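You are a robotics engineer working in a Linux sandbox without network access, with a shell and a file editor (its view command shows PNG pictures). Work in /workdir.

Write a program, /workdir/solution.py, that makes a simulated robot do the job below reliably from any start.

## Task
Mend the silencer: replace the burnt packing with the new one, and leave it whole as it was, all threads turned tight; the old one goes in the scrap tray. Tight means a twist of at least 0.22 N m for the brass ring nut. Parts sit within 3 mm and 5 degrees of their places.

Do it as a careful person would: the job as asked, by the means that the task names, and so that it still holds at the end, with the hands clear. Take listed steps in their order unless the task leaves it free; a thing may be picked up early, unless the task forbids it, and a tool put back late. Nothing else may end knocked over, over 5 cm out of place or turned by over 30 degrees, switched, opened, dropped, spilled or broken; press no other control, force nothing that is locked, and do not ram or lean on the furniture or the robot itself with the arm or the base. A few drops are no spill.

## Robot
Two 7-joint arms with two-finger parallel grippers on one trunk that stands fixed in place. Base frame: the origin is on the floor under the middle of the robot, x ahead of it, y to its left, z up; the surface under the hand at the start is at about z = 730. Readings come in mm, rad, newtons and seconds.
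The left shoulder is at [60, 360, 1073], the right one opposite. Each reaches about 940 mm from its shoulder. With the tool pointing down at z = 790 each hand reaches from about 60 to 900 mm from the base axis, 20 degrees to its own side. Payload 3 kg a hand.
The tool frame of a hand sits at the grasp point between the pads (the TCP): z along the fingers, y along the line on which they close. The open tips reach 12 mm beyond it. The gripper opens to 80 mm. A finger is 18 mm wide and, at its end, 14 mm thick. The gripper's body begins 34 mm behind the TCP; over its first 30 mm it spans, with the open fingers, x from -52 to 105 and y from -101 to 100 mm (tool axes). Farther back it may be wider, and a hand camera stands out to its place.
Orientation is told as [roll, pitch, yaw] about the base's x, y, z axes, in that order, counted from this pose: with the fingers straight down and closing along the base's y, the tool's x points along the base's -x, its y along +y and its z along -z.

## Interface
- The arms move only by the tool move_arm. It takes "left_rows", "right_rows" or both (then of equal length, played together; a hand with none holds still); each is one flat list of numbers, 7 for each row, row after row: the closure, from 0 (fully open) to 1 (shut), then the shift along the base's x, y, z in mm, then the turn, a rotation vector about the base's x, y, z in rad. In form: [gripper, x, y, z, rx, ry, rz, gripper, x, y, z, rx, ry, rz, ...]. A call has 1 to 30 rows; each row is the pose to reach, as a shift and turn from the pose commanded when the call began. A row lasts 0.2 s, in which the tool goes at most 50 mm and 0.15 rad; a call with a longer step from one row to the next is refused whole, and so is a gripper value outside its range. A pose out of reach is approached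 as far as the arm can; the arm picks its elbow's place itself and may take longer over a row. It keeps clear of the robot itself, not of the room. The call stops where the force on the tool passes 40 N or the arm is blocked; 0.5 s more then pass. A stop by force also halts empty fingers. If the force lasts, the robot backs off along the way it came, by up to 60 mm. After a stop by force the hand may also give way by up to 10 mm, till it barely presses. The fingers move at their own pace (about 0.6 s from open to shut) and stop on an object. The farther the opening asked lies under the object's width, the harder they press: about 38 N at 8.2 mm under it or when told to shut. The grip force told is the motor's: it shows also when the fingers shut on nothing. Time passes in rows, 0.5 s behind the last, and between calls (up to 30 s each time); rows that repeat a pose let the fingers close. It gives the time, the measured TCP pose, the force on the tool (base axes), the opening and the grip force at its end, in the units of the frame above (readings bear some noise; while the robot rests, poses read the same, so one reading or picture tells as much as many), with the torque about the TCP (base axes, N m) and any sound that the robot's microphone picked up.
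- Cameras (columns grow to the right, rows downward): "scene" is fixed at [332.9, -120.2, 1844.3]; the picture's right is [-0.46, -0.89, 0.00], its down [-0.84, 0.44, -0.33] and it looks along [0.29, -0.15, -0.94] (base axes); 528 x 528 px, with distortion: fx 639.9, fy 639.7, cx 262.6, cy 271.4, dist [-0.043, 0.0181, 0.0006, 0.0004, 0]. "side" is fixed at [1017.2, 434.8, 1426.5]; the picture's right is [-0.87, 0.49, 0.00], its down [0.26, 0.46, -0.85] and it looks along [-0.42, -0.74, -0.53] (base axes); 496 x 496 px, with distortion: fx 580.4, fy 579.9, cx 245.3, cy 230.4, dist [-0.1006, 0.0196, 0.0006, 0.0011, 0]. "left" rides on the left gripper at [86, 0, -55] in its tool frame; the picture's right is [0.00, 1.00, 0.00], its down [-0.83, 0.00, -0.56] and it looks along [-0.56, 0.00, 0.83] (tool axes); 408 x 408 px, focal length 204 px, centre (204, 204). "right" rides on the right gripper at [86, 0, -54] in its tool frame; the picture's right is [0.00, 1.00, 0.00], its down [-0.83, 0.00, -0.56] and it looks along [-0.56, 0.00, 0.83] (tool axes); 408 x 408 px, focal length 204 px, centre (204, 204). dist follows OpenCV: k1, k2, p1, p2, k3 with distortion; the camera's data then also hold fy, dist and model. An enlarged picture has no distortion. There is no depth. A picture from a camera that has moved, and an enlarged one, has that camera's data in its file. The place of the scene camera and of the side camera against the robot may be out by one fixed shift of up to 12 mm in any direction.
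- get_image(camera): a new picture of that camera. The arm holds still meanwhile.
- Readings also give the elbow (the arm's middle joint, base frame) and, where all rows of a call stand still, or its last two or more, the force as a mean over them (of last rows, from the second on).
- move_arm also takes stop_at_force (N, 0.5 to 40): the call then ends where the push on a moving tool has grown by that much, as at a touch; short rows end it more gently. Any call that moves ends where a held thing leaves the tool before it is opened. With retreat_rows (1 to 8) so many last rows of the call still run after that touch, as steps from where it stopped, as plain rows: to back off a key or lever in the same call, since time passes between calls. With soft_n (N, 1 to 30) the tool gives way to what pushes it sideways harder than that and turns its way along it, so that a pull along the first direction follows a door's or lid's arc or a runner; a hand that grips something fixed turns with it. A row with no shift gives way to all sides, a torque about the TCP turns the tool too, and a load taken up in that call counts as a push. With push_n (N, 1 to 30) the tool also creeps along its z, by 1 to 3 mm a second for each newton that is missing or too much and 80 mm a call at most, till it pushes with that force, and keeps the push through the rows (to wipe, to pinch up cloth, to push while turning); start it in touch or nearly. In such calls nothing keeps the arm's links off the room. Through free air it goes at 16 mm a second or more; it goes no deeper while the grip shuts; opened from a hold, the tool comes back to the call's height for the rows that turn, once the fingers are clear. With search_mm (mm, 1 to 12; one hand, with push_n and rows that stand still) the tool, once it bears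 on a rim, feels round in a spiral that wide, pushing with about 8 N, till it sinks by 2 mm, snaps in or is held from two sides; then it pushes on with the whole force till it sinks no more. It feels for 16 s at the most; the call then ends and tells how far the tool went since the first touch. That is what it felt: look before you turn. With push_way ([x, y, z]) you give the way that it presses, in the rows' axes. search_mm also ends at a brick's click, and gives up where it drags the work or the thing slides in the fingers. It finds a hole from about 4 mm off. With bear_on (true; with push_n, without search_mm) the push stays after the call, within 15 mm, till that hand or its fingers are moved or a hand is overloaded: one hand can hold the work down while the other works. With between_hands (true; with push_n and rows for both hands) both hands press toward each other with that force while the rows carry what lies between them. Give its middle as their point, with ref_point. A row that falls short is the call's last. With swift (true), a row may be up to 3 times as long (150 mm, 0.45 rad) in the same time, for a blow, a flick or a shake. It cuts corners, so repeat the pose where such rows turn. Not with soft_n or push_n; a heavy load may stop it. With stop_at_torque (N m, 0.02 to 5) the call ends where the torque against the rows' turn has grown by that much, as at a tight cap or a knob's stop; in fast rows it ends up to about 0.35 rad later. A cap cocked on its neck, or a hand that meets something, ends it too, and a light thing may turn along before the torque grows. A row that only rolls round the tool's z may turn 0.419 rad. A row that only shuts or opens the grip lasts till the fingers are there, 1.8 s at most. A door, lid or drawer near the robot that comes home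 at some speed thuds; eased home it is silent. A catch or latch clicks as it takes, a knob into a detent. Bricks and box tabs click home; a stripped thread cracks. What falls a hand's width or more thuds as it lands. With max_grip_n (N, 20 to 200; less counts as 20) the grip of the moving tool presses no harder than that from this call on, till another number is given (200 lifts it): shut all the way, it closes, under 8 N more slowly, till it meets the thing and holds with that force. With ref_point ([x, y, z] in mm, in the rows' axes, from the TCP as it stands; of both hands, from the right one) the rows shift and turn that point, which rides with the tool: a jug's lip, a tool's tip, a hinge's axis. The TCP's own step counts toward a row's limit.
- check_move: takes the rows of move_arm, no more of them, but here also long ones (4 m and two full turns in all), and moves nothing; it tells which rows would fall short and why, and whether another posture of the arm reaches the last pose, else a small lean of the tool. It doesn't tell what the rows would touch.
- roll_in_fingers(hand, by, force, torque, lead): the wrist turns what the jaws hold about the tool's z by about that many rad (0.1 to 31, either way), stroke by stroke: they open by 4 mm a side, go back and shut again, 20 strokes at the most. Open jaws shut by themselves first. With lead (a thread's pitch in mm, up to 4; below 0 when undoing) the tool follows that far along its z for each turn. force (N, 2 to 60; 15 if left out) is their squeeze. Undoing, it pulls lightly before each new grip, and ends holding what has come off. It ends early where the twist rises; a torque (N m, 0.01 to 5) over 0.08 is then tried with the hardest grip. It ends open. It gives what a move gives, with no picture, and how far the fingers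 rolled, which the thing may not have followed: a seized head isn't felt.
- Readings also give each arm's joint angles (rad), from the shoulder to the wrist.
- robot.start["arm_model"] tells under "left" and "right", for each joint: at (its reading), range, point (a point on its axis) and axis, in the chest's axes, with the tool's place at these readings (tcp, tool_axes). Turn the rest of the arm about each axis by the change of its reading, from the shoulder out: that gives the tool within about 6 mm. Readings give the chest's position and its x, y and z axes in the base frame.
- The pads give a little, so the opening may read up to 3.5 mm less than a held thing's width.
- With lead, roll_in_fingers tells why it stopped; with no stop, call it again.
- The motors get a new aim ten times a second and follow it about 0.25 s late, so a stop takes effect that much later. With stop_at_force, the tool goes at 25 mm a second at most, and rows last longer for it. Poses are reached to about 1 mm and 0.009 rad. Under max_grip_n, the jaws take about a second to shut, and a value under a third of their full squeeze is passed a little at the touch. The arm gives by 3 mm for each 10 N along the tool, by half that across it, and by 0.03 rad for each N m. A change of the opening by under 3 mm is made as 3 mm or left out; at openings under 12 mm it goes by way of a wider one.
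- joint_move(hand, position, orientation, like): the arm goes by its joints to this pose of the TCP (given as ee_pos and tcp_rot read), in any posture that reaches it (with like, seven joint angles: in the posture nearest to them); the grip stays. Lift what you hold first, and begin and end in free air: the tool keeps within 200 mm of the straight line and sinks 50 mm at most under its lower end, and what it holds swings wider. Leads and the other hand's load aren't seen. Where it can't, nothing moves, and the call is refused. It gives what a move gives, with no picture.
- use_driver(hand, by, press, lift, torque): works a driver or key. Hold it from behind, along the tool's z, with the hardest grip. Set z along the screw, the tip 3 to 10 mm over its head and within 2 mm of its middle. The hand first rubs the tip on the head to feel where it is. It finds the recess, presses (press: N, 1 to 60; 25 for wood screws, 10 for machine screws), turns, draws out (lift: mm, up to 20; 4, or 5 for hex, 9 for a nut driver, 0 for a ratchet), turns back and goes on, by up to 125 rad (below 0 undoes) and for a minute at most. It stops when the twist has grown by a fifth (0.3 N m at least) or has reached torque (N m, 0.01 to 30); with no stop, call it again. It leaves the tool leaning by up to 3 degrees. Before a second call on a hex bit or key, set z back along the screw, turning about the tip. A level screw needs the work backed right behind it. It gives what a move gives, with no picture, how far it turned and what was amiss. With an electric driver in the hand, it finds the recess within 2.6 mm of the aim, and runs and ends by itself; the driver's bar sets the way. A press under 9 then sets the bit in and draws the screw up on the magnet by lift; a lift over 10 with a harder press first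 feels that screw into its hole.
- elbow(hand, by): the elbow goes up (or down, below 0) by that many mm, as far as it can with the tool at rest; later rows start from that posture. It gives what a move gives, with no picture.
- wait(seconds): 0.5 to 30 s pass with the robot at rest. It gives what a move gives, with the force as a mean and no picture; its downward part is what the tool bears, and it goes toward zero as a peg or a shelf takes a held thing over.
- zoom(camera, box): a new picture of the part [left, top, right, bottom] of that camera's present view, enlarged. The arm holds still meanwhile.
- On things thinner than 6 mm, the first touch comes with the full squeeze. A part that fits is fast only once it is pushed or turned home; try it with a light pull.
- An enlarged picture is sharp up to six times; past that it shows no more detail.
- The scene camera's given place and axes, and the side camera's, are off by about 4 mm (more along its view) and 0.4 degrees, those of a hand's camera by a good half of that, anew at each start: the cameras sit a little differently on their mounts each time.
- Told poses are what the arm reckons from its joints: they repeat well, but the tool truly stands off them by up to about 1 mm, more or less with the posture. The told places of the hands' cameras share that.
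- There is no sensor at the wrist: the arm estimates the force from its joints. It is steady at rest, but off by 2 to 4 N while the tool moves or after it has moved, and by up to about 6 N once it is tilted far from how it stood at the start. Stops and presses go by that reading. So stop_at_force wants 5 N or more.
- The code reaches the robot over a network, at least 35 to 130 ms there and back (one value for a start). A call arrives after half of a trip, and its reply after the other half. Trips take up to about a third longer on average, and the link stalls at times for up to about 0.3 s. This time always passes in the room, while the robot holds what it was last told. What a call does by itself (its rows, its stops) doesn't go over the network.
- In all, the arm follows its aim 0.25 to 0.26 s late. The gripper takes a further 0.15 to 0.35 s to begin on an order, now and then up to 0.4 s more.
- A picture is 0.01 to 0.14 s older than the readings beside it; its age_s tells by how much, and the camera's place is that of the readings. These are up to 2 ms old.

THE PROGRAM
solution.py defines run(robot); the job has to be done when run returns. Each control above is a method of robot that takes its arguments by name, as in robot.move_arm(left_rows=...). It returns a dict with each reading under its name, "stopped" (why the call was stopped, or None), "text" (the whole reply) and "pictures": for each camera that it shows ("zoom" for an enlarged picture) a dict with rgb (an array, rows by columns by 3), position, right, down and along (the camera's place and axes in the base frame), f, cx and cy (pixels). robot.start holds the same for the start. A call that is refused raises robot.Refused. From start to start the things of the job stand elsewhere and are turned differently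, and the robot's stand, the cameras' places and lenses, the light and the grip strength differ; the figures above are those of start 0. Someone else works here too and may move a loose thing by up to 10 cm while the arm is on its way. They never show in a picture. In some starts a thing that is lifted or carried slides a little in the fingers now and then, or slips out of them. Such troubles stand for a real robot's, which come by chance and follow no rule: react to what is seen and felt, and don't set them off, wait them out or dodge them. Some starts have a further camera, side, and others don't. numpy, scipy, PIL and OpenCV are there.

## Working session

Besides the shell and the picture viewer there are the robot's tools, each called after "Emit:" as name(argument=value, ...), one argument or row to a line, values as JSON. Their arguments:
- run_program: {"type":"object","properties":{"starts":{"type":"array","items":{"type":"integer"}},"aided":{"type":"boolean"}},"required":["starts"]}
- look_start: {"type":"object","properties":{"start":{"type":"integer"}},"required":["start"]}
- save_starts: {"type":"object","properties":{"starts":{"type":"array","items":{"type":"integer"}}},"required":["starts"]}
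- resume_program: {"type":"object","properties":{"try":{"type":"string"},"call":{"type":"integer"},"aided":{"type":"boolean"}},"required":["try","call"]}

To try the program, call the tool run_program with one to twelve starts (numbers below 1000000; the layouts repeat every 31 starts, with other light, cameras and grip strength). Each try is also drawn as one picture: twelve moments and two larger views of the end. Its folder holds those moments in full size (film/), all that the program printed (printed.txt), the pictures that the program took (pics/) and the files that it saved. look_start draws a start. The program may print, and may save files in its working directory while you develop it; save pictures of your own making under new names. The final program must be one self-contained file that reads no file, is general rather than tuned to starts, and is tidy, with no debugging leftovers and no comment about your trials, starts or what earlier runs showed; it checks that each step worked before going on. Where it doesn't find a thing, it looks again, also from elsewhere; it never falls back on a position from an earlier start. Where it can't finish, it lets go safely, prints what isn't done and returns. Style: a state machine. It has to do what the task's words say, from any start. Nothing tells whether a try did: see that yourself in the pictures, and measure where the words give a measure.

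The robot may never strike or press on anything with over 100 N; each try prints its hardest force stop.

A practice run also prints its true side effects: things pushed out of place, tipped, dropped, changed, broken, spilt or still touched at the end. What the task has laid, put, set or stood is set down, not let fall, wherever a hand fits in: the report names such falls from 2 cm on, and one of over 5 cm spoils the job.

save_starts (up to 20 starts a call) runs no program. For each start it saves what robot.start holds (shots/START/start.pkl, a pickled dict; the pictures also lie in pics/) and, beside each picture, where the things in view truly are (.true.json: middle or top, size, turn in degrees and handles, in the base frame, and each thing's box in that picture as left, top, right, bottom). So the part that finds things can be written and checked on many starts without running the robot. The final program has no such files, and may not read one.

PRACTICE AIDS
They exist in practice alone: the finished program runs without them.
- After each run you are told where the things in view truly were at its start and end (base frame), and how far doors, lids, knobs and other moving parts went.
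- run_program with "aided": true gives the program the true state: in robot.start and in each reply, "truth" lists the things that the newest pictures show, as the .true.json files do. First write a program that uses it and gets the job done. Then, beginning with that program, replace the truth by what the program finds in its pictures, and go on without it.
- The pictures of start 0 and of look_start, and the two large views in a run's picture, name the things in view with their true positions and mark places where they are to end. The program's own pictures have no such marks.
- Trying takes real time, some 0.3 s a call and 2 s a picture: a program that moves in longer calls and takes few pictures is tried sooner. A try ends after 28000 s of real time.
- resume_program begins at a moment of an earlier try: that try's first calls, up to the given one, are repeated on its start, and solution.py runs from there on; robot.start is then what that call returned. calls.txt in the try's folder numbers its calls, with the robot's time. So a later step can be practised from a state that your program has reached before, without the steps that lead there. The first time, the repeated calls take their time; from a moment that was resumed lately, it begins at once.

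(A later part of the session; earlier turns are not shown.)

View /workdir/dev/m1.png

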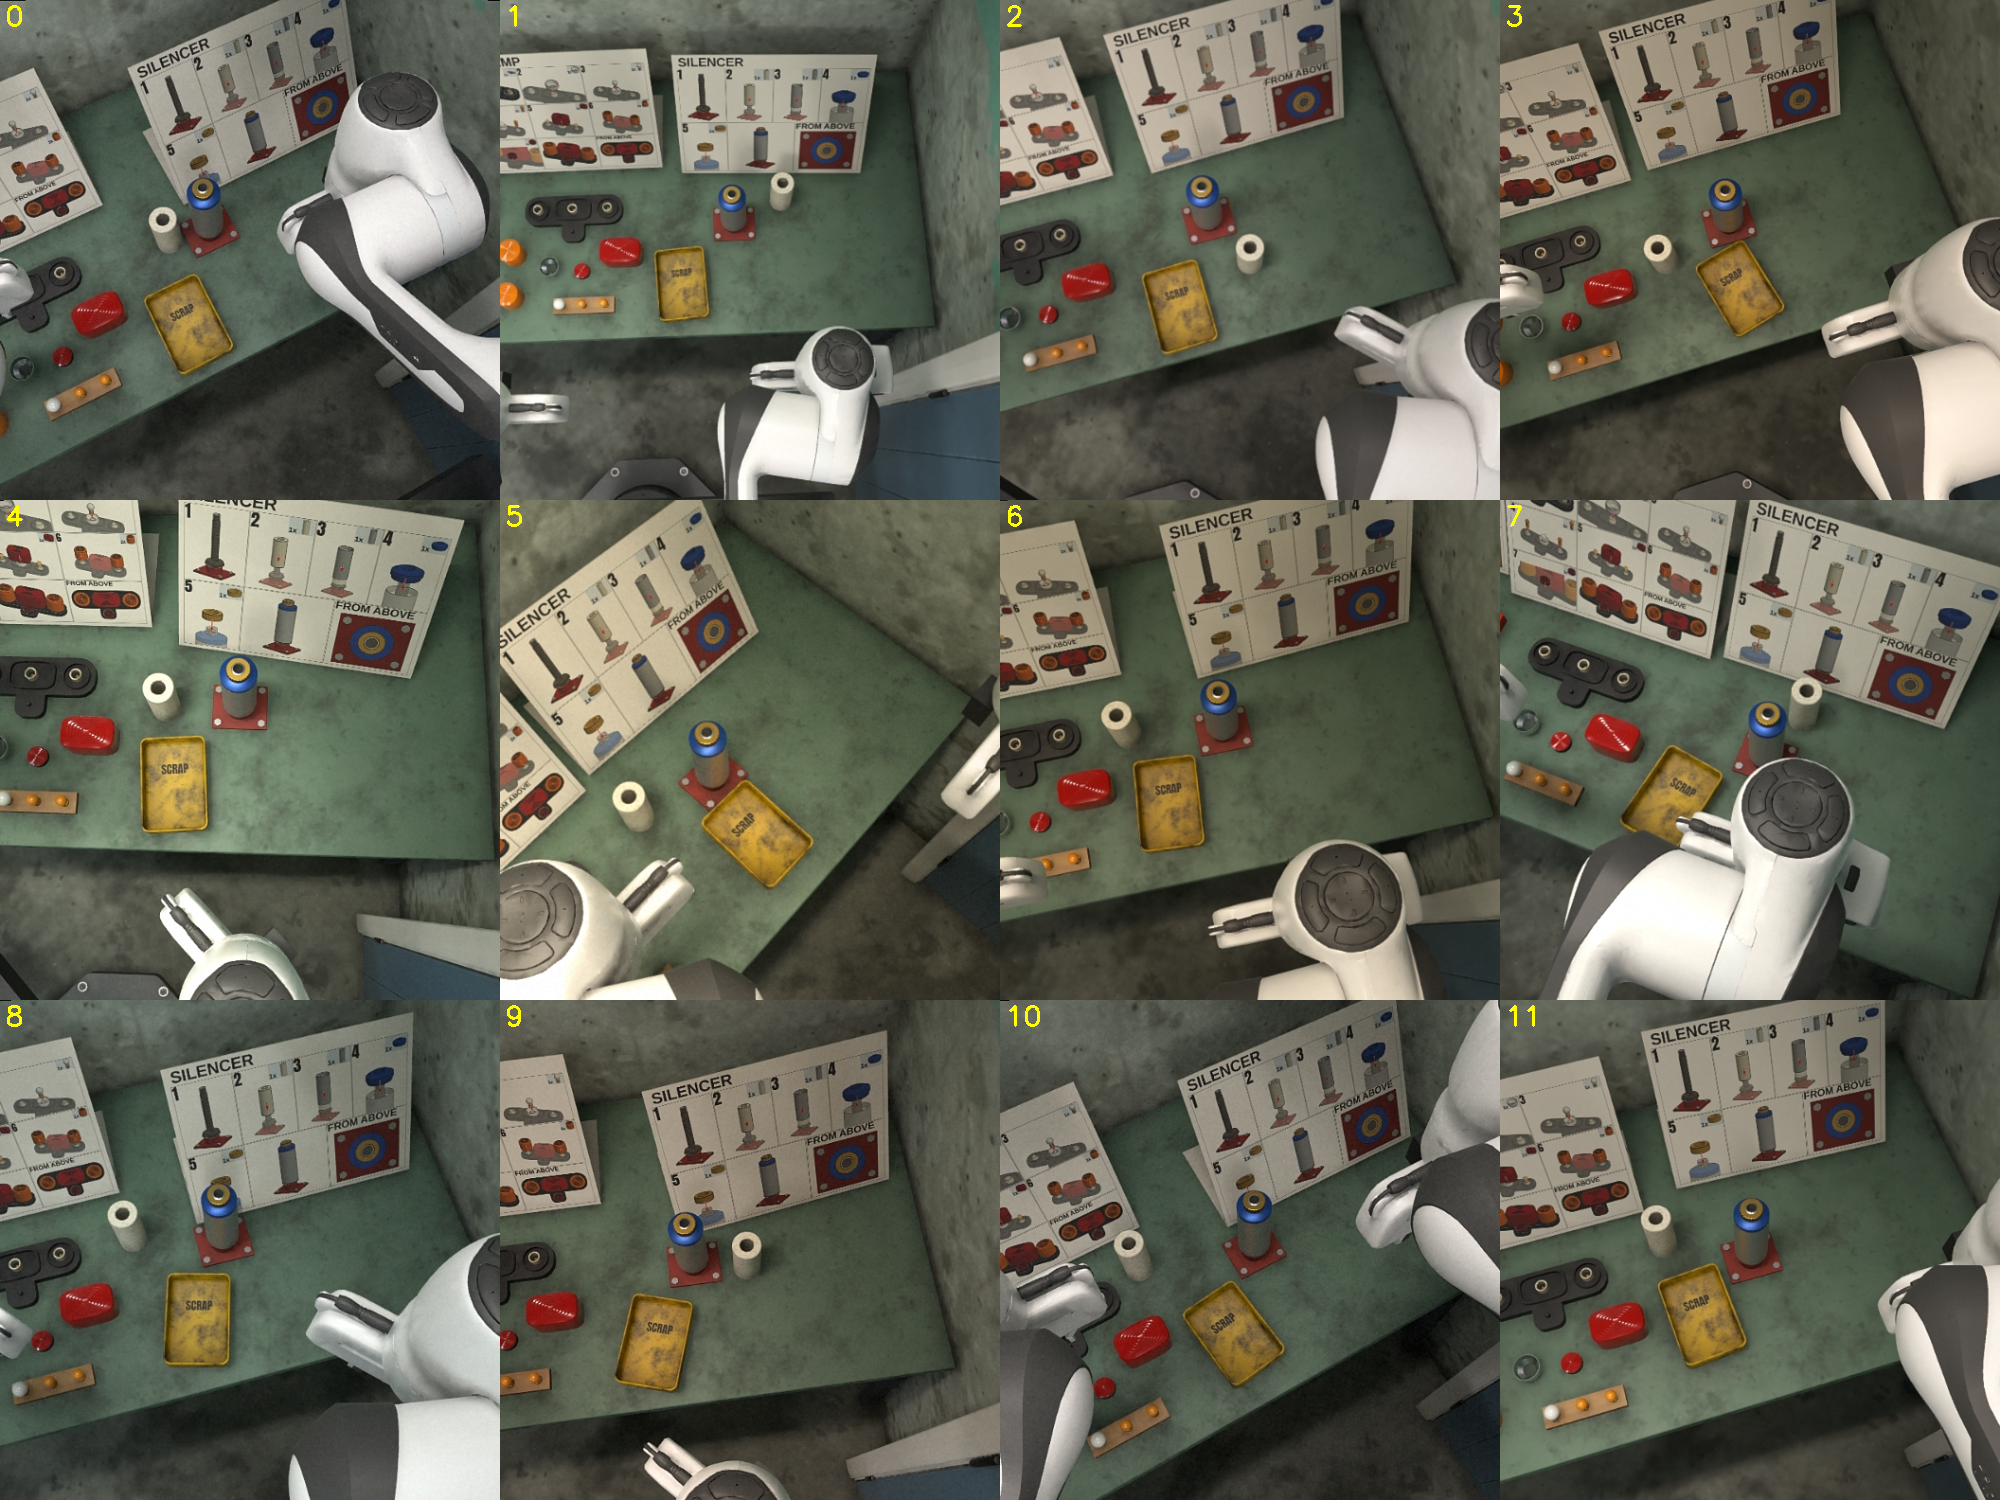

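View /workdir/dev/m2.png

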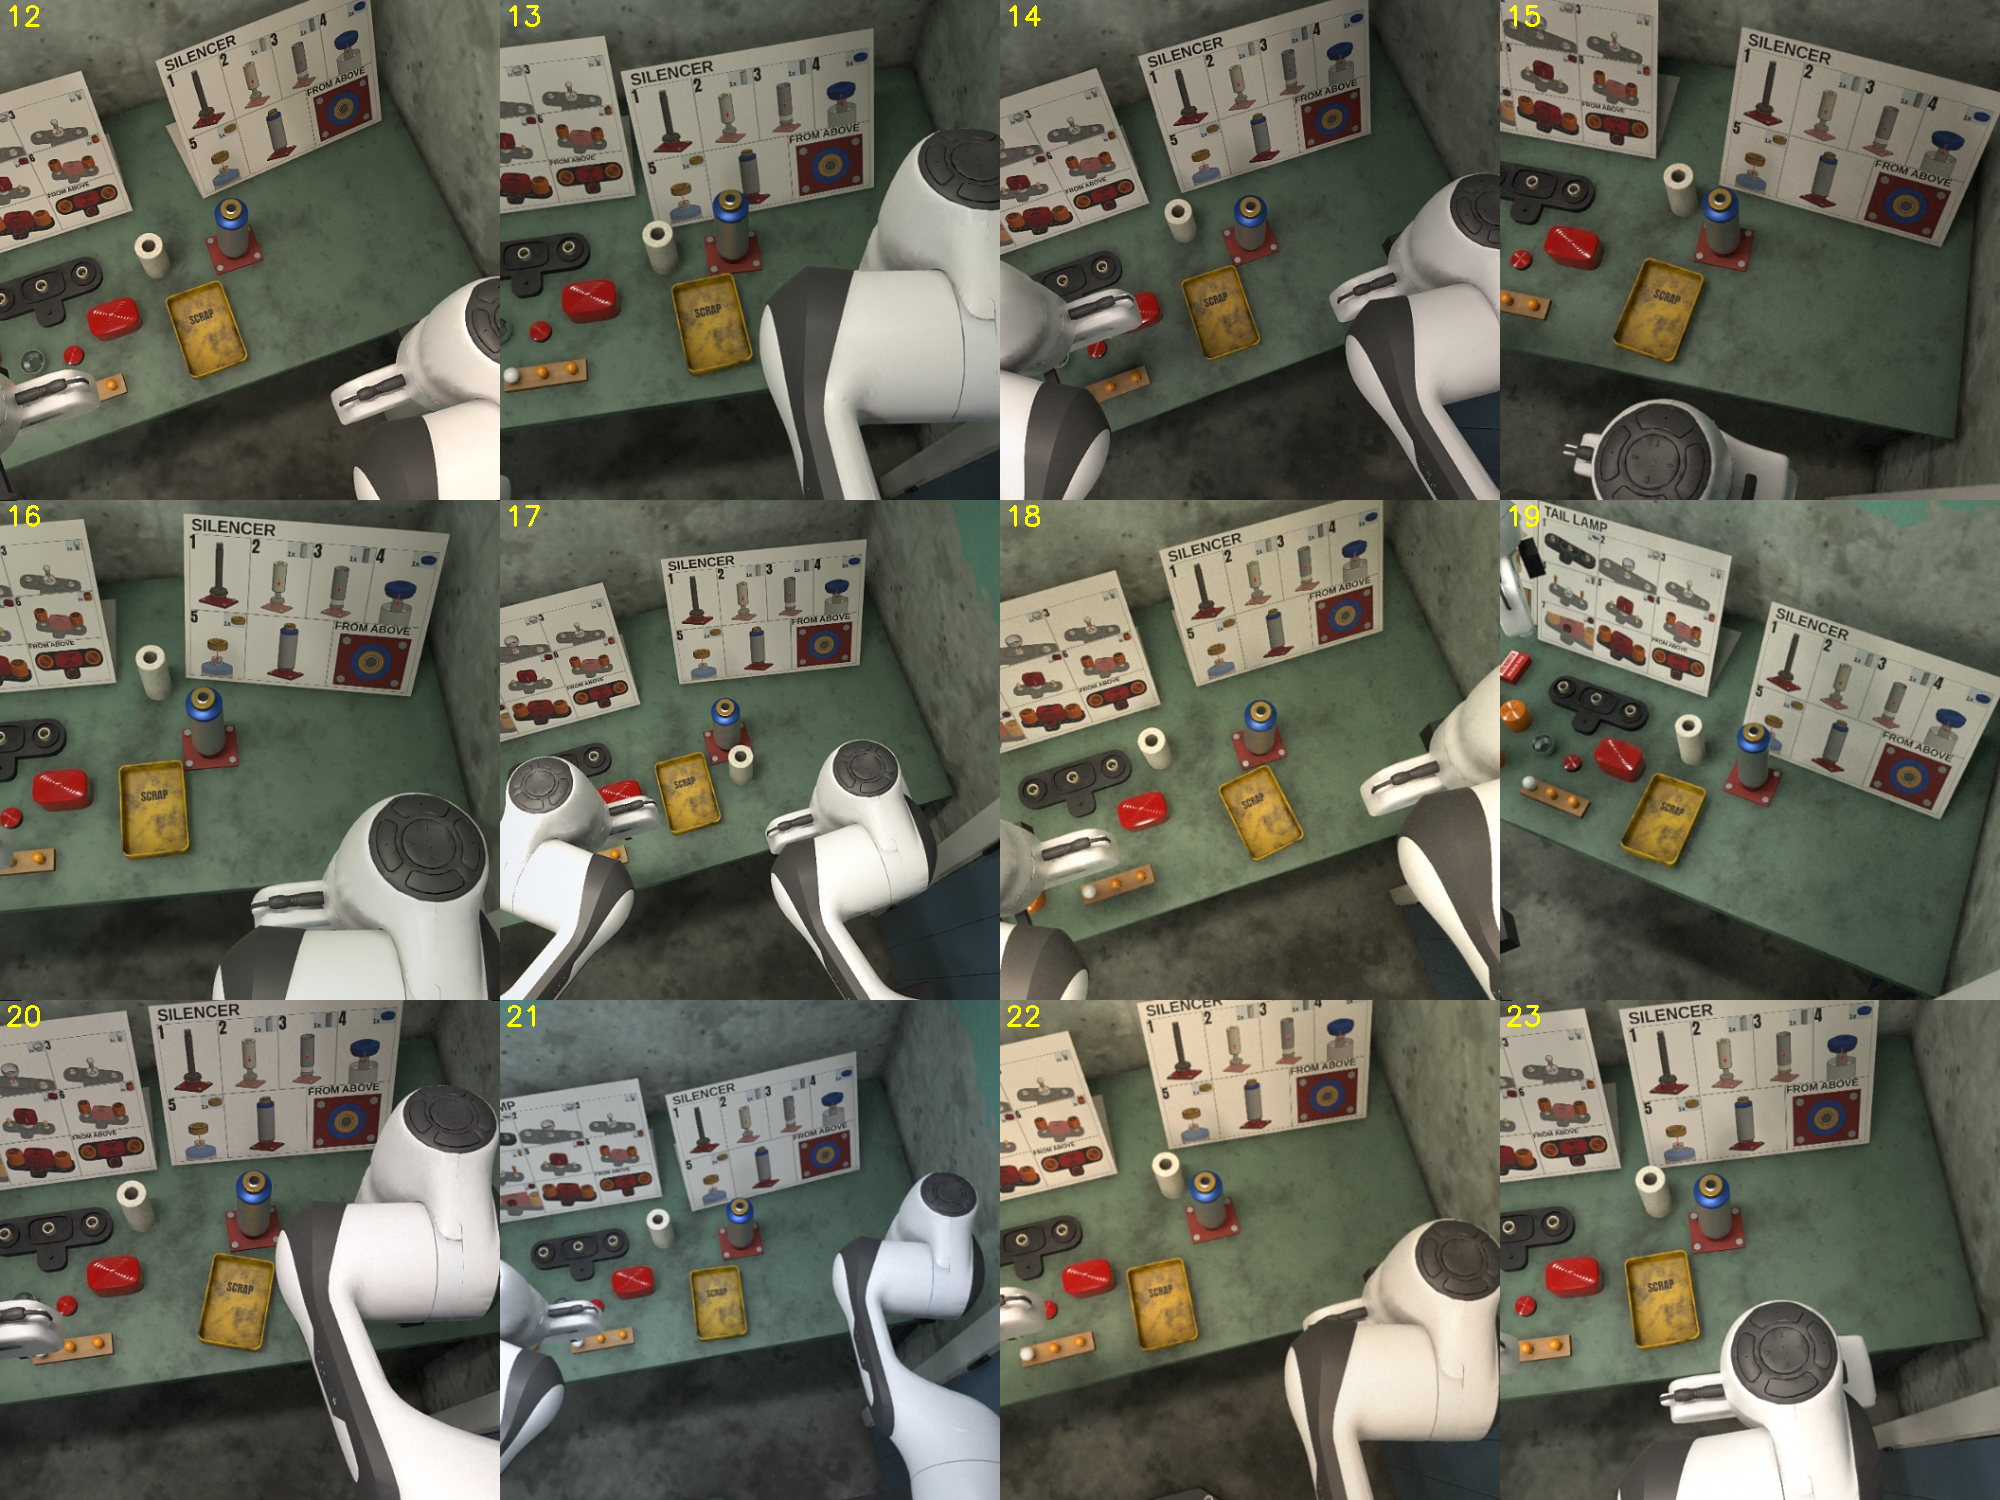

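View /workdir/dev/m3.png

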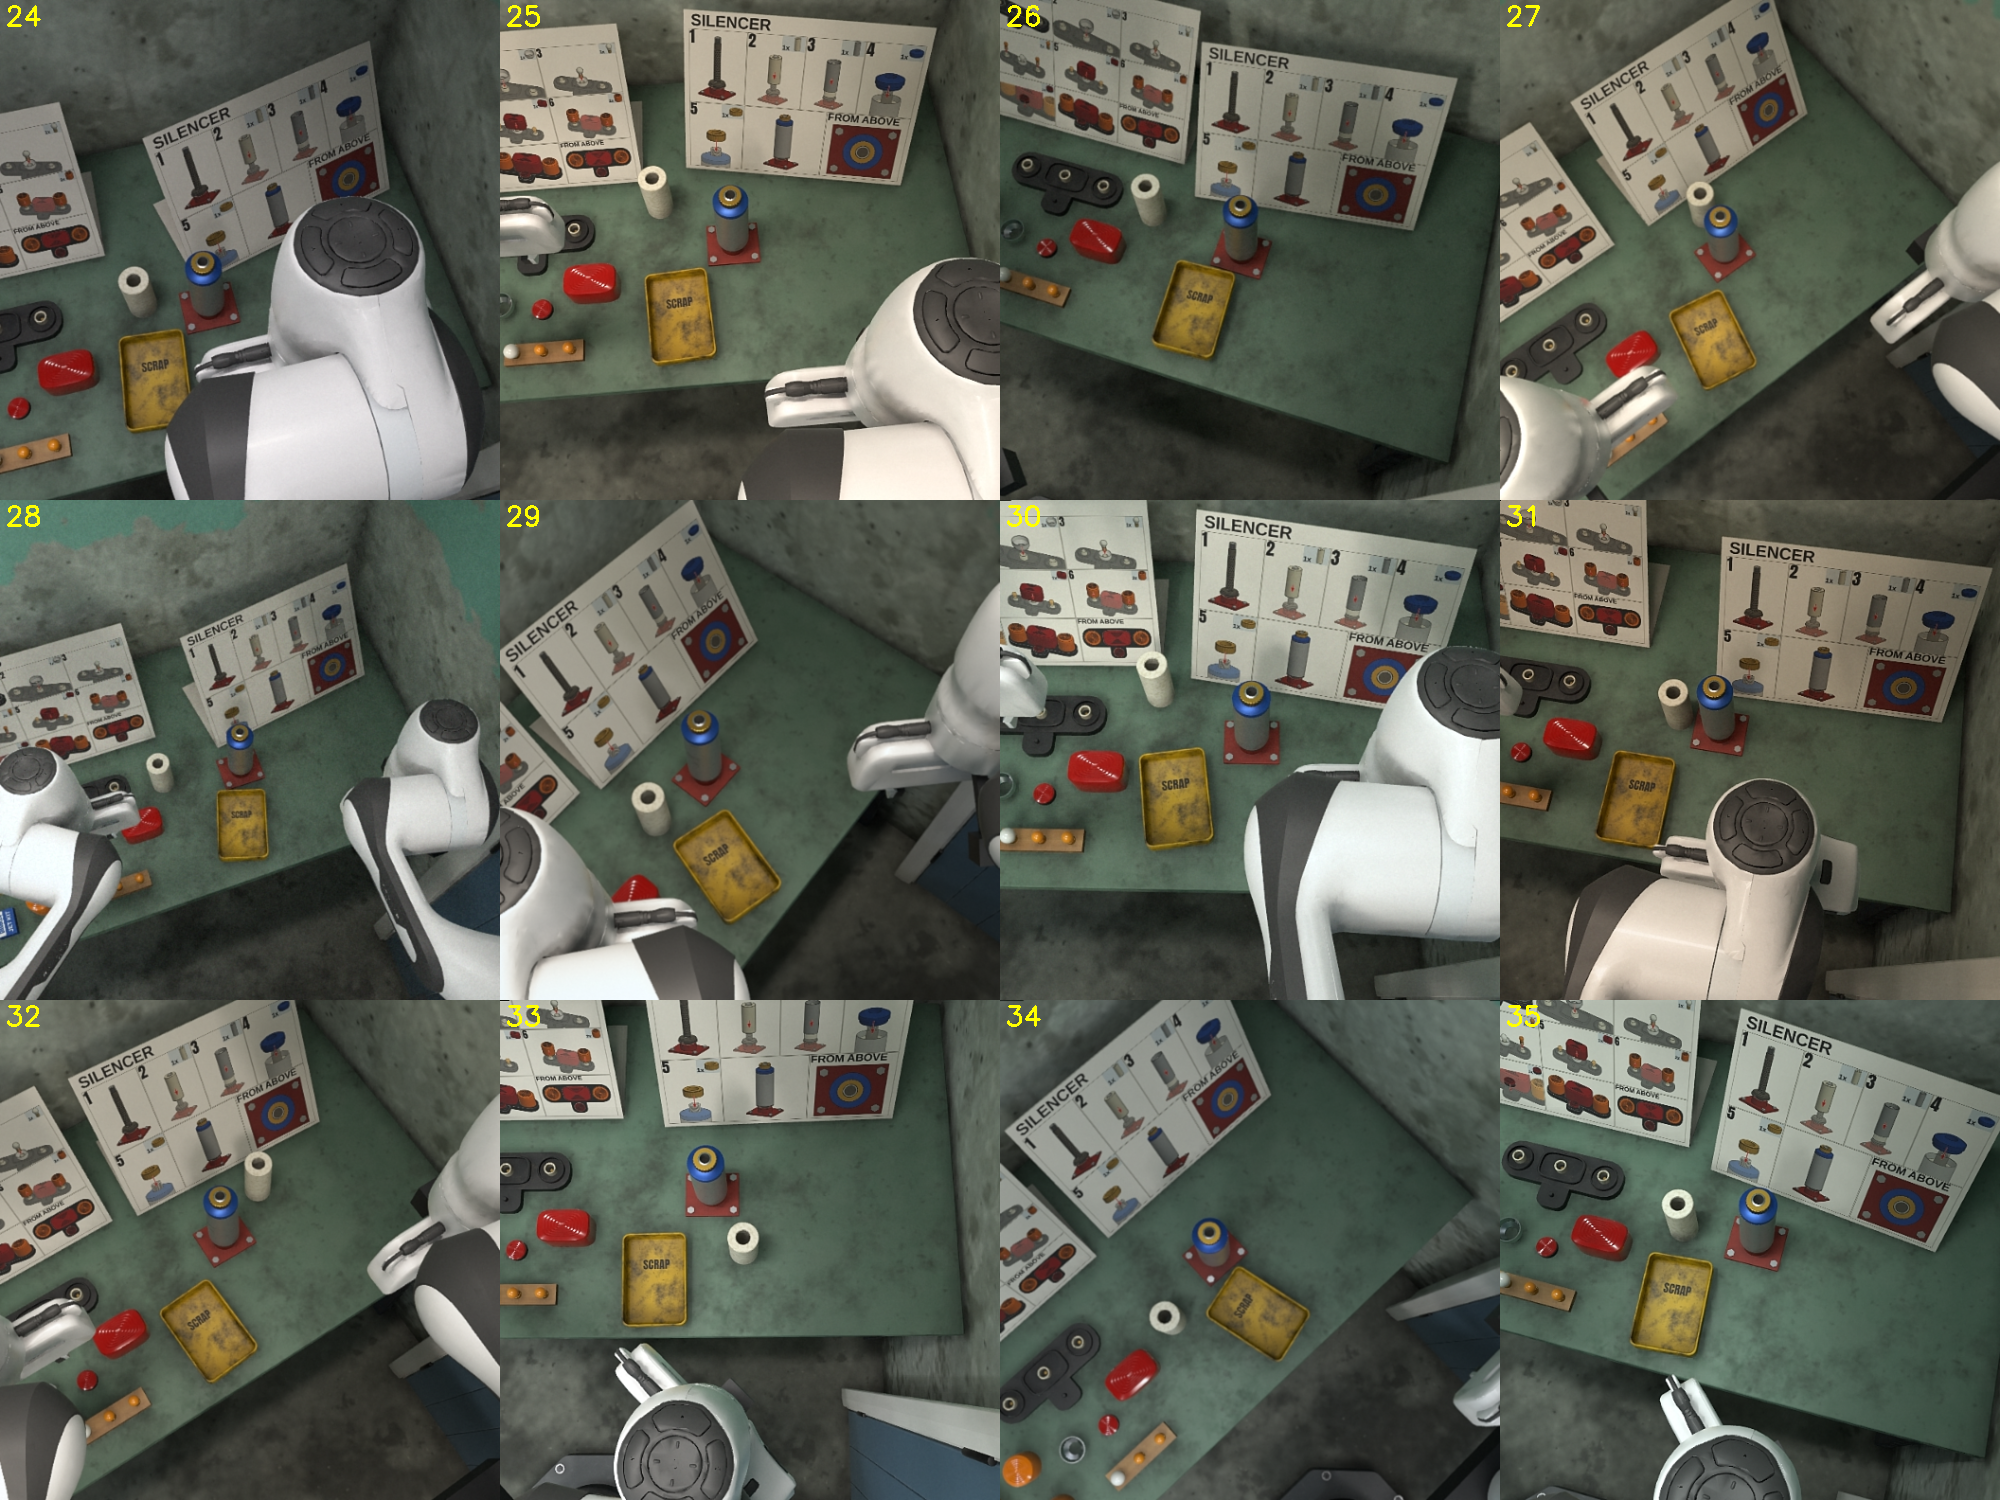

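```bash
cd /workdir; cat > solution.py <<'E'
import numpy as np, cv2
def run(robot):
    def z(cam,box,name):
        r=robot.zoom(camera=cam,box=box); p=r['pictures']['zoom']
        print({k:(v if k!='rgb' else v.shape) for k,v in p.items()})
        return r
    z('scene',[185,0,345,160],'a')
    z('scene',[320,10,490,180],'a')
    z('scene',[185,80,345,200],'a')
    r=z('scene',[130,150,300,260],'a')
    print(r['text']); print(r.keys())
    print(robot.start.get('truth'))
    print([a for a in dir(robot) if not a.startswith('__')])
E
```

```text
(no output)
```

Emit:
run_program(
  starts=[4],
  aided=true,
)

```text
start 4: the program ran to its end; ended at 0 s after 4 calls; force stops 0; side effects: none; picture: runs/003_start4/film.png
truly, at the start (base frame, mm): new packing middle [659.0, 411.0, 786.0], turned -90.0 degrees; silencer sleeve middle [753.0, 322.0, 832.0], turned -45.0 degrees; blue end cap middle [753.0, 322.0, 900.0], turned -45.0 degrees; brass ring nut middle [753.0, 322.0, 918.0], turned -45.0 degrees; scrap tray top [576.0, 295.0, 734.0], turned -40.0 degrees; wide red lens middle [527.0, 456.0, 757.0], turned -45.0 degrees; large white bulb middle [351.0, 469.0, 757.0], turned -45.0 degrees; small orange bulb middle [385.0, 435.0, 754.0], turned -45.0 degrees; round orange lens middle [357.0, 640.0, 754.0], turned -45.0 degrees; red reflector button middle [436.0, 497.0, 737.0], turned -45.0 degrees; small orange bulb middle [419.0, 401.0, 754.0], turned -45.0 degrees; chrome reflector bowl middle [392.0, 555.0, 741.0], turned -45.0 degrees; round orange lens middle [286.0, 569.0, 754.0], turned -45.0 degrees; black lamp housing middle [509.0, 601.0, 744.0], turned -45.0 degrees; bulb rack middle [385.0, 435.0, 737.0],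 turned -45.0 degrees
truly, at the end (base frame, mm): new packing middle [659.0, 411.0, 786.0], turned -90.0 degrees; silencer sleeve middle [753.0, 322.0, 832.0], turned -45.0 degrees; blue end cap middle [753.0, 322.0, 900.0], turned -45.0 degrees; brass ring nut middle [753.0, 322.0, 918.0], turned -45.0 degrees; scrap tray top [576.0, 295.0, 734.0], turned -40.0 degrees; wide red lens middle [527.0, 456.0, 757.0], turned -45.0 degrees; large white bulb middle [351.0, 469.0, 757.0], turned -45.0 degrees; small orange bulb middle [385.0, 435.0, 754.0], turned -45.0 degrees; round orange lens middle [357.0, 640.0, 754.0], turned -45.0 degrees; red reflector button middle [436.0, 497.0, 737.0], turned -45.0 degrees; small orange bulb middle [419.0, 401.0, 754.0], turned -45.0 degrees; chrome reflector bowl middle [392.0, 555.0, 741.0], turned -45.0 degrees; round orange lens middle [286.0, 569.0, 754.0], turned -45.0 degrees; black lamp housing middle [509.0, 601.0, 744.0], turned -45.0 degrees; bulb rack middle [385.0, 435.0, 737.0], turned -45.0 degrees
7,  0.    ]), 'down': array([-0.6701, -0.7094, -0.2186]), 'along': array([ 0.1501,  0.1589, -0.9758]), 'f': 2073.6, 'cx': 411.8, 'cy': 470.3, 'age_s': 0.057, 'rgb': (528, 528, 3)}
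3.10 times; it has an f, cx and cy of its own
dict_keys(['stopped', 'text', '3.10 times; it has an f, cx and cy of its own', 'truth', 'pictures'])
[{'name': 'new packing', 'centre': [659.0, 411.0, 786.0], 'size': [50.0, 50.0, 112.0], 'yaw': -90.0, 'tilt': 0, 'foot_top_z': [730.0, 842.0]}, {'name': 'silencer sleeve', 'centre': [753.0, 322.0, 832.0], 'size': [57.0, 57.0, 130.0], 'yaw': -45.0, 'tilt': 0, 'foot_top_z': [767.0, 897.0]}, {'name': 'blue end cap', 'centre': [753.0, 322.0, 900.0], 'size': [57.0, 57.0, 22.0], 'yaw': -45.0, 'tilt': 0, 'foot_top_z': [889.0, 911.0]}, {'name': 'brass ring nut', 'centre': [753.0, 322.0, 918.0], 'size': [36.0, 36.0, 14.0], 'yaw': -45.0, 'tilt': 0, 'foot_top_z': [911.0, 925.0]}, {'name': 'scrap tray', 'top': [576.0, 295.0, 734.0], 'size': [100.0, 150.0], 'yaw': -40.0}, {'name': 'wide red lens', 'centre': [527.0, 456.0, 757.0], 'size': [92.0, 58.0, 54.0], 'yaw': -45.0, 'tilt': 0, 'foot_top_z': [730.0, 783.0]}, {'name': 'large white bulb', 'centre': [351.0, 469.0, 757.0], 'size': [25.0, 25.0, 46.0], 'yaw': -45.0, 'tilt': 0, 'foot_top_z': [734.0, 780.0]}, {'name': 'small orange bulb', 'centre': [385.0, 435.0, 754.0], 'size': [19.0, 19.0, 40.0], 'yaw': -45.0, 'tilt': 0, 'foot_top_z': [734.0, 774.0]}, {'name': 'round orange lens', 'centre': [357.0, 640.0, 754.0], 'size': [54.0, 54.0, 48.0], 'yaw': -45.0, 'tilt': 0, 'foot_top_z': [730.0, 777.0]}, {'name': 'red reflector button', 'centre': [436.0, 497.0, 737.0], 'size': [36.0, 36.0, 13.0], 'yaw': -45.0, 'tilt': 0, 'foot_top_z': [730.0, 743.0]}, {'name': 'small orange bulb', 'centre': [419.0, 401.0, 754.0], 'size': [19.0, 19.0, 40.0], 'yaw': -45.0, 'tilt': 0, 'foot_top_z': [734.0, 774.0]}, {'name': 'chrome reflector bowl', 'centre': [392.0, 555.0, 741.0], 'size': [45.0, 45.0, 22.0], 'yaw': -45.0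, 'tilt': 0, 'foot_top_z': [730.0, 752.0]}, {'name': 'round orange lens', 'centre': [286.0, 569.0, 754.0], 'size': [54.0, 54.0, 48.0], 'yaw': -45.0, 'tilt': 0, 'foot_top_z': [730.0, 777.0]}, {'name': 'black lamp housing', 'centre': [509.0, 601.0, 744.0], 'size': [226.0, 111.0, 29.0], 'yaw': -45.0, 'tilt': 0, 'foot_top_z': [730.0, 759.0]}, {'name': 'bulb rack', 'centre': [385.0, 435.0, 737.0], 'size': [136.0, 36.0, 14.0], 'yaw': -45.0, 'tilt': 0, 'foot_top_z': [730.0, 744.0]}]
['Refused', '_answer', '_n', 'start']
```

```bash
cd /workdir; ls -R runs/003_start4 | head -40; cat runs/003_start4/calls.txt; python3 -c "
import cv2,glob,numpy as np
f=sorted(glob.glob('runs/003_start4/pics/*zoom*.png'));print(f)
ims=[cv2.resize(cv2.imread(x),(700,700)) for x in f]
cv2.imwrite('dev/t.png',np.vstack([np.hstack(ims[:2]),np.hstack(ims[2:4])]))"
```

```text
runs/003_start4:
calls.txt
film
film.png
pics
printed.txt
solution.py

runs/003_start4/film:
00_0s.png
01_0s.png
02_0s.png
03_0s.png
04_0s.png
05_0s.png
06_0s.png
07_0s.png
08_0s.png
09_0s.png
10_0s.png
11_0s.png

runs/003_start4/pics:
000_left.json
000_left.png
000_right.json
000_right.png
000_scene.json
000_scene.png
000_side.json
000_side.png
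001_zoom.json
001_zoom.png
002_zoom.json
002_zoom.png
003_zoom.json
003_zoom.png
004_zoom.json
004_zoom.png
1 0.1 s zoom
2 0.1 s zoom
3 0.2 s zoom
4 0.2 s zoom
['runs/003_start4/pics/001_zoom.png', 'runs/003_start4/pics/002_zoom.png', 'runs/003_start4/pics/003_zoom.png', 'runs/003_start4/pics/004_zoom.png']
```

View /workdir/dev/t.png

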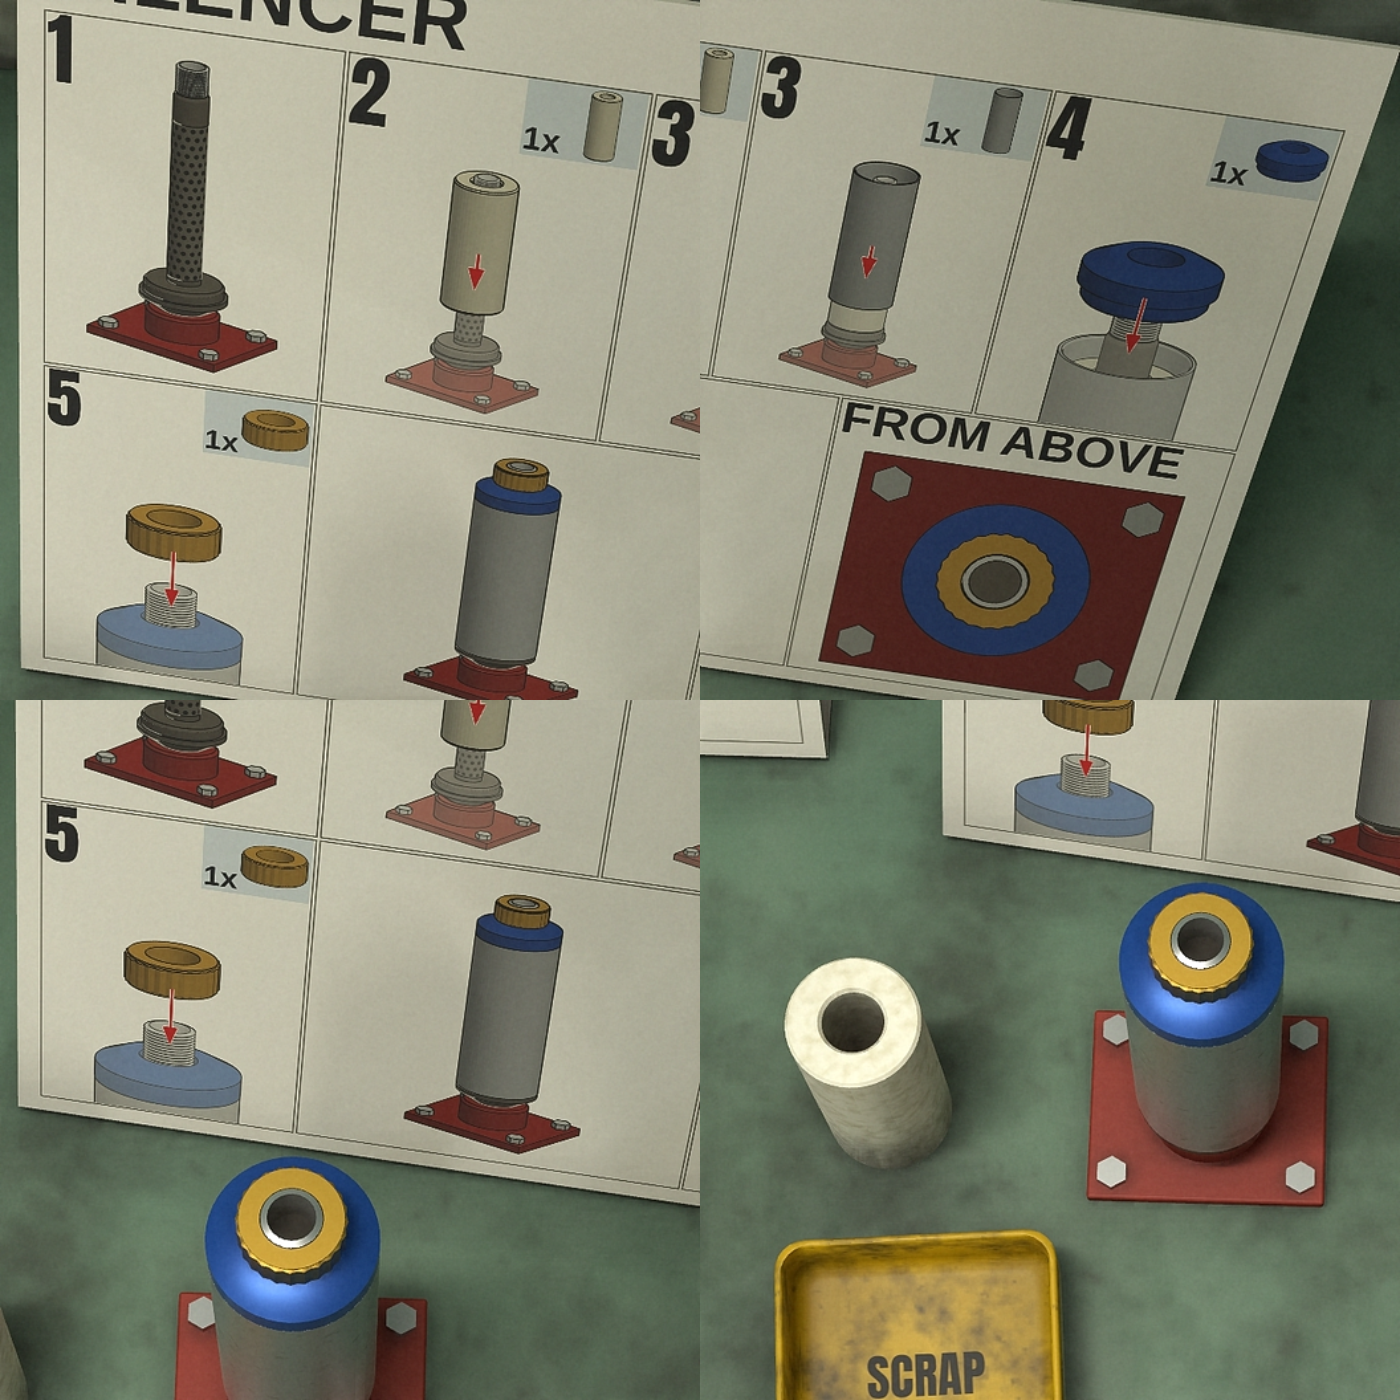

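```bash
cd /workdir; cat > dev/xlib.py <<'E'
import numpy as np, cv2, math, time, pickle
from scipy.spatial.transform import Rotation as Rot
R0=np.diag([-1.,1.,-1.])
def ori(yaw,tilt=0.,flip=0.):
    return Rot.from_euler('z',yaw).as_matrix()@Rot.from_euler('y',-tilt).as_matrix()@Rot.from_euler('z',flip).as_matrix()@R0
class X:
    def __init__(s,robot,hand):
        s.r=robot; s.h=hand; s.last=robot.start; s.g=0.; s.n=0; s.truth=robot.start.get('truth')
    def note(s,r,tag,full=False):
        s.n+=1
        if s.h+'_ee_pos' in r: s.last=r
        if r.get('truth'): s.truth=r['truth']
        h=s.h
        extra=[l for l in r['text'].split('\n') if not l.startswith(('left_','right_','chest','t:'))]
        if h+'_ee_pos' in r:
            print(s.n,tag,'t',r['t'],r[h+'_ee_pos'],r[h+'_tcp_rot'],'F',r[h+'_wrist_force'],'T',r[h+'_wrist_torque'],'w',r[h+'_width'],r[h+'_finger_force'],'stop',r['stopped'],extra,list(r.get('pictures',{})))
        else: print(s.n,tag,extra)
        if full: print(r['text'])
        return r
    @property
    def p(s): return np.array(s.last[s.h+'_ee_pos'])
    @property
    def R(s): return Rot.from_euler('xyz',s.last[s.h+'_tcp_rot']).as_matrix()@R0
    def go(s,p=None,R=None,g=None,step=40.,hold=0,tag='go',**kw):
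        if g is not None: s.g=g
        d=np.zeros(3) if p is None else np.array(p,float)-s.p
        w=np.zeros(3) if R is None else Rot.from_matrix(R@s.R.T).as_rotvec()
        n=max(1,int(math.ceil(max(np.linalg.norm(d)/step,np.linalg.norm(w)/0.14))))
        n=min(n,30-hold)
        rows=[]
        for i in list(range(1,n+1))+[n]*hold: rows+=[s.g]+list(d*i/n)+list(w*i/n)
        return s.note(s.r.move_arm(**{s.h+'_rows':[float(v) for v in rows]},**kw),tag)
    def by(s,d,**kw): return s.go(s.p+np.array(d,float),**kw)
    def grip(s,g,**kw): return s.go(g=g,tag='grip',**kw)
    def pic(s,cam=None): return s.note(s.r.get_image(camera=cam or s.h),'pic')
    def zoom(s,box,cam=None): return s.note(s.r.zoom(camera=cam or s.h,box=box),'zoom')
    def find(s,name):
        for t in s.truth:
            if t['name']==name and 'centre' in t: return t
    def show(s):
        for t in s.truth:
            if any(k in t['name'] for k in('packing','sleeve','cap','nut')): print('      ',t['name'],t.get('centre'),t.get('size'),t.get('yaw'),t.get('tilt'),t.get('foot_top_z'))
E
cat > dev/e1.py <<'E'
def run(robot):
    x=X(robot,'right')
    c=np.array(x.find('brass ring nut')['centre'])
    x.go([c[0],c[1],1030],ori(0))
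    x.go([c[0],c[1],970],ori(0))
    x.pic(); x.zoom([104,154,304,354])
    x.go([c[0],c[1],925],ori(0),g=0.3,step=15)
    x.go([c[0],c[1],925],ori(0),g=0.3,step=15)
    x.pic()
    r=x.note(robot.roll_in_fingers(hand='right',by=-6.28,force=30,torque=0.6,lead=-1.5),'roll',True)
    x.pic(); x.show()
    r=x.note(robot.roll_in_fingers(hand='right',by=-6.28,force=30,lead=-1.5),'roll')
    x.pic(); x.show()
    r=x.note(robot.roll_in_fingers(hand='right',by=-30,force=30,lead=-1.5),'roll')
    x.pic(); x.show()
E
cat dev/xlib.py dev/e1.py > solution.py
```

```text
(no output)
```

Emit:
run_program(
  starts=[0],
  aided=true,
)

```text
start 0: the program ran to its end; ended at 129 s after 13 calls; force stops 0; side effects: none; picture: runs/004_start0/film.png
truly, at the start (base frame, mm): new packing middle [776.0, -177.0, 786.0], turned -21.0 degrees; silencer sleeve middle [760.0, -255.0, 832.0], turned -90.0 degrees; blue end cap middle [760.0, -255.0, 900.0], turned -90.0 degrees; brass ring nut middle [760.0, -255.0, 918.0], turned -90.0 degrees; scrap tray top [605.0, -138.0, 734.0], turned -90.0 degrees; large white bulb middle [580.0, 133.0, 757.0], turned -90.0 degrees; small orange bulb middle [580.0, 85.0, 754.0], turned -90.0 degrees; small orange bulb middle [580.0, 37.0, 754.0], turned -90.0 degrees; wide red lens middle [695.0, 0.0, 757.0], turned -90.0 degrees; round orange lens middle [605.0, 250.0, 754.0], turned -90.0 degrees; red reflector button middle [660.0, 93.0, 737.0], turned -90.0 degrees; bulb rack middle [580.0, 85.0, 737.0], turned -90.0 degrees; chrome reflector bowl middle [670.0, 165.0, 741.0], turned -90.0 degrees; round orange lens middle [705.0, 250.0, 754.0], turned -90.0 degrees; black lamp housing middle [785.0, 115.0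, 744.0], turned -90.0 degrees; scrap tray middle [605.0, -138.0, 747.0], turned -90.0 degrees
truly, at the end (base frame, mm): new packing middle [776.0, -177.0, 786.0], turned -21.0 degrees; silencer sleeve middle [760.0, -255.0, 832.0], turned -90.0 degrees; blue end cap middle [760.0, -255.0, 900.0], turned -90.0 degrees; brass ring nut middle [760.0, -255.0, 924.0], turned -51.0 degrees; scrap tray top [605.0, -138.0, 734.0], turned -90.0 degrees; scrap tray middle [605.0, -138.0, 747.0], turned -90.0 degrees; silencer leaflet middle [935.0, -441.0, 863.0], turned -88.0 degrees; wide red lens middle [695.0, 0.0, 757.0], turned -90.0 degrees; large white bulb middle [580.0, 133.0, 757.0], turned -90.0 degrees; small orange bulb middle [580.0, 85.0, 754.0], turned -90.0 degrees; small orange bulb middle [580.0, 37.0, 754.0], turned -90.0 degrees; round orange lens middle [605.0, 250.0, 754.0], turned -90.0 degrees; red reflector button middle [660.0, 93.0, 737.0], turned -90.0 degrees; bulb rack middle [580.0, 85.0, 737.0], turned -90.0 degrees; chrome reflector bowl middle [670.0, 165.0, 741.0], turned -90.0 degrees; round orange lens middle [705.0, 250.0, 754.0], turned -90.0 degrees
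] w 56.0 0.0 stop None ["right joints allow a turn about the tool's z of: [2.094, -4.189]"] []
7 pic ['taken']
8 roll t 31.2 [760.4, -255.2, 926.1] [0.004, 0.003, 3.138] F [1.0, 0.7, -0.2] T [-0.13, 0.06, 0.01] w 54.6 0.0 stop None ['fingers rolled: -6.283', 'strokes: 3'] []
t: 31.2
left_ee_pos: [625.8, 110.9, 1134.2]
left_tcp_rot: [0.0, 0.0, 0.0]
left_wrist_force: [-1.3, 0.9, 0.6]
left_mean force: [-1.36, 0.99, 0.54]
left_wrist_torque: [0.05, -0.01, 0.06]
left_width: 80.0
left_finger_force: 0.0
left_joint angles: [0.339, 0.183, 0.084, 1.669, -0.016, 1.29, 0.426]
left_elbow: [188.0, 308.1, 1368.9]
right_ee_pos: [760.4, -255.2, 926.1]
right_tcp_rot: [0.004, 0.003, 3.138]
right_wrist_force: [1.0, 0.7, -0.2]
right_mean force: [0.97, 0.73, -0.2]
right_wrist_torque: [-0.13, 0.06, 0.01]
right_width: 54.6
right_finger_force: 0.0
right_joint angles: [-0.297, 0.726, 0.574, 1.506, -0.436, 1.035, -2.752]
right_elbow: [323.0, -394.0, 1263.0]
chest position: [-0.1, -0.3, 1073.0]
chest axes: [[1.0, 0.0, 0.0], [0.0, 1.0, 0.0], [0.0, 0.0, 1.0]]
fingers rolled: -6.283
strokes: 3
9 pic ['taken']
       new packing [776.0, -177.0, 786.0] [50.0, 50.0, 112.0] -21.0 0 [730.0, 842.0]
       silencer sleeve [760.0, -255.0, 832.0] [57.0, 57.0, 130.0] -90.0 0 [767.0, 897.0]
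       blue end cap [760.0, -255.0, 900.0] [57.0, 57.0, 22.0] -90.0 0 [889.0, 911.0]
       brass ring nut [760.0, -255.0, 919.0] [36.0, 36.0, 14.0] -90.0 0 [912.0, 926.0]
10 roll t 65.4 [760.1, -255.1, 927.4] [0.0, 0.005, 3.14] F [1.6, 1.7, -1.8] T [-0.29, 0.14, 0.05] w 54.6 0.0 stop None ['fingers rolled: -6.283', 'strokes: 3'] []
11 pic ['taken']
       new packing [776.0, -177.0, 786.0] [50.0, 50.0, 112.0] -21.0 0 [730.0, 842.0]
       silencer sleeve [760.0, -255.0, 832.0] [57.0, 57.0, 130.0] -90.0 0 [767.0, 897.0]
       blue end cap [760.0, -255.0, 900.0] [57.0, 57.0, 22.0] -90.0 0 [889.0, 911.0]
       brass ring nut [760.0, -255.0, 921.0] [36.0, 36.0, 14.0] -91.0 0 [914.0, 928.0]
12 roll t 128.7 [760.1, -255.2, 929.9] [-0.012, 0.003, -2.452] F [0.5, 0.6, -0.8] T [-0.1, -0.01, 0.06] w 54.6 0.0 stop None ['fingers rolled: -13.265', 'strokes: 5'] []
13 pic ['taken']
       new packing [776.0, -177.0, 786.0] [50.0, 50.0, 112.0] -21.0 0 [730.0, 842.0]
       silencer sleeve [760.0, -255.0, 832.0] [57.0, 57.0, 130.0] -90.0 0 [767.0, 897.0]
       blue end cap [760.0, -255.0, 900.0] [57.0, 57.0, 22.0] -90.0 0 [889.0, 911.0]
       brass ring nut [760.0, -255.0, 924.0] [36.0, 36.0, 14.0] -51.0 0 [917.0, 931.0]
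```

```bash
cd /workdir; head -12 runs/004_start0/printed.txt; ls runs/004_start0/pics; cat > dev/tile.py <<'E'
import sys,cv2,numpy as np
# tile.py out size cols files...
out=sys.argv[1]; sz=int(sys.argv[2]); cols=int(sys.argv[3]); ims=[]
for f in sys.argv[4:]:
    im=cv2.imread(f); k=sz/max(im.shape[:2]); im=cv2.resize(im,None,fx=k,fy=k,interpolation=cv2.INTER_AREA if k<1 else cv2.INTER_CUBIC)
    c=np.zeros((sz,sz,3),np.uint8); c[:im.shape[0],:im.shape[1]]=im[:sz,:sz]
    cv2.putText(c,f.split('/')[-1][:-4],(4,16),0,0.5,(0,255,255),1); ims.append(c)
while len(ims)%cols: ims.append(ims[0]*0)
cv2.imwrite(out,np.vstack([np.hstack(ims[k:k+cols]) for k in range(0,len(ims),cols)]))
E
python3 dev/tile.py dev/t.png 500 3 $(ls runs/004_start0/pics/*.png | tail -n +5)
```

```text
1 go t 2.0 [759.8, -255.0, 1029.7] [-0.002, 0.002, 0.0] F [-0.6, 0.7, 0.3] T [-0.1, -0.1, 0.04] w 80.0 0.0 stop None ["right joints allow a turn about the tool's z of: [2.094, -4.014]"] []
2 go t 3.0 [760.1, -255.1, 969.5] [-0.002, 0.0, 0.0] F [0.1, 0.7, 0.3] T [-0.04, -0.02, 0.0] w 80.0 0.1 stop None ["right joints allow a turn about the tool's z of: [2.094, -4.189]"] []
3 pic ['taken']
4 zoom ['2.04 times; it has an f, cx and cy of its own']
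5 go t 4.4 [759.9, -254.7, 925.9] [0.007, -0.002, 0.002] F [1.0, 1.2, 0.4] T [-0.16, -0.01, 0.02] w 56.0 0.0 stop None ["right joints allow a turn about the tool's z of: [2.094, -4.189]"] []
6 go t 5.2 [759.9, -254.9, 925.3] [-0.002, 0.002, 0.0] F [-0.1, 0.4, -0.4] T [-0.09, -0.04, 0.06] w 56.0 0.0 stop None ["right joints allow a turn about the tool's z of: [2.094, -4.189]"] []
7 pic ['taken']
8 roll t 31.2 [760.4, -255.2, 926.1] [0.004, 0.003, 3.138] F [1.0, 0.7, -0.2] T [-0.13, 0.06, 0.01] w 54.6 0.0 stop None ['fingers rolled: -6.283', 'strokes: 3'] []
t: 31.2
left_ee_pos: [625.8, 110.9, 1134.2]
left_tcp_rot: [0.0, 0.0, 0.0]
left_wrist_force: [-1.3, 0.9, 0.6]
000_left.json
000_left.png
000_right.json
000_right.png
000_scene.json
000_scene.png
000_side.json
000_side.png
003_right.json
003_right.png
004_zoom.json
004_zoom.png
008_right.json
008_right.png
011_right.json
011_right.png
014_right.json
014_right.png
017_right.json
017_right.png
```

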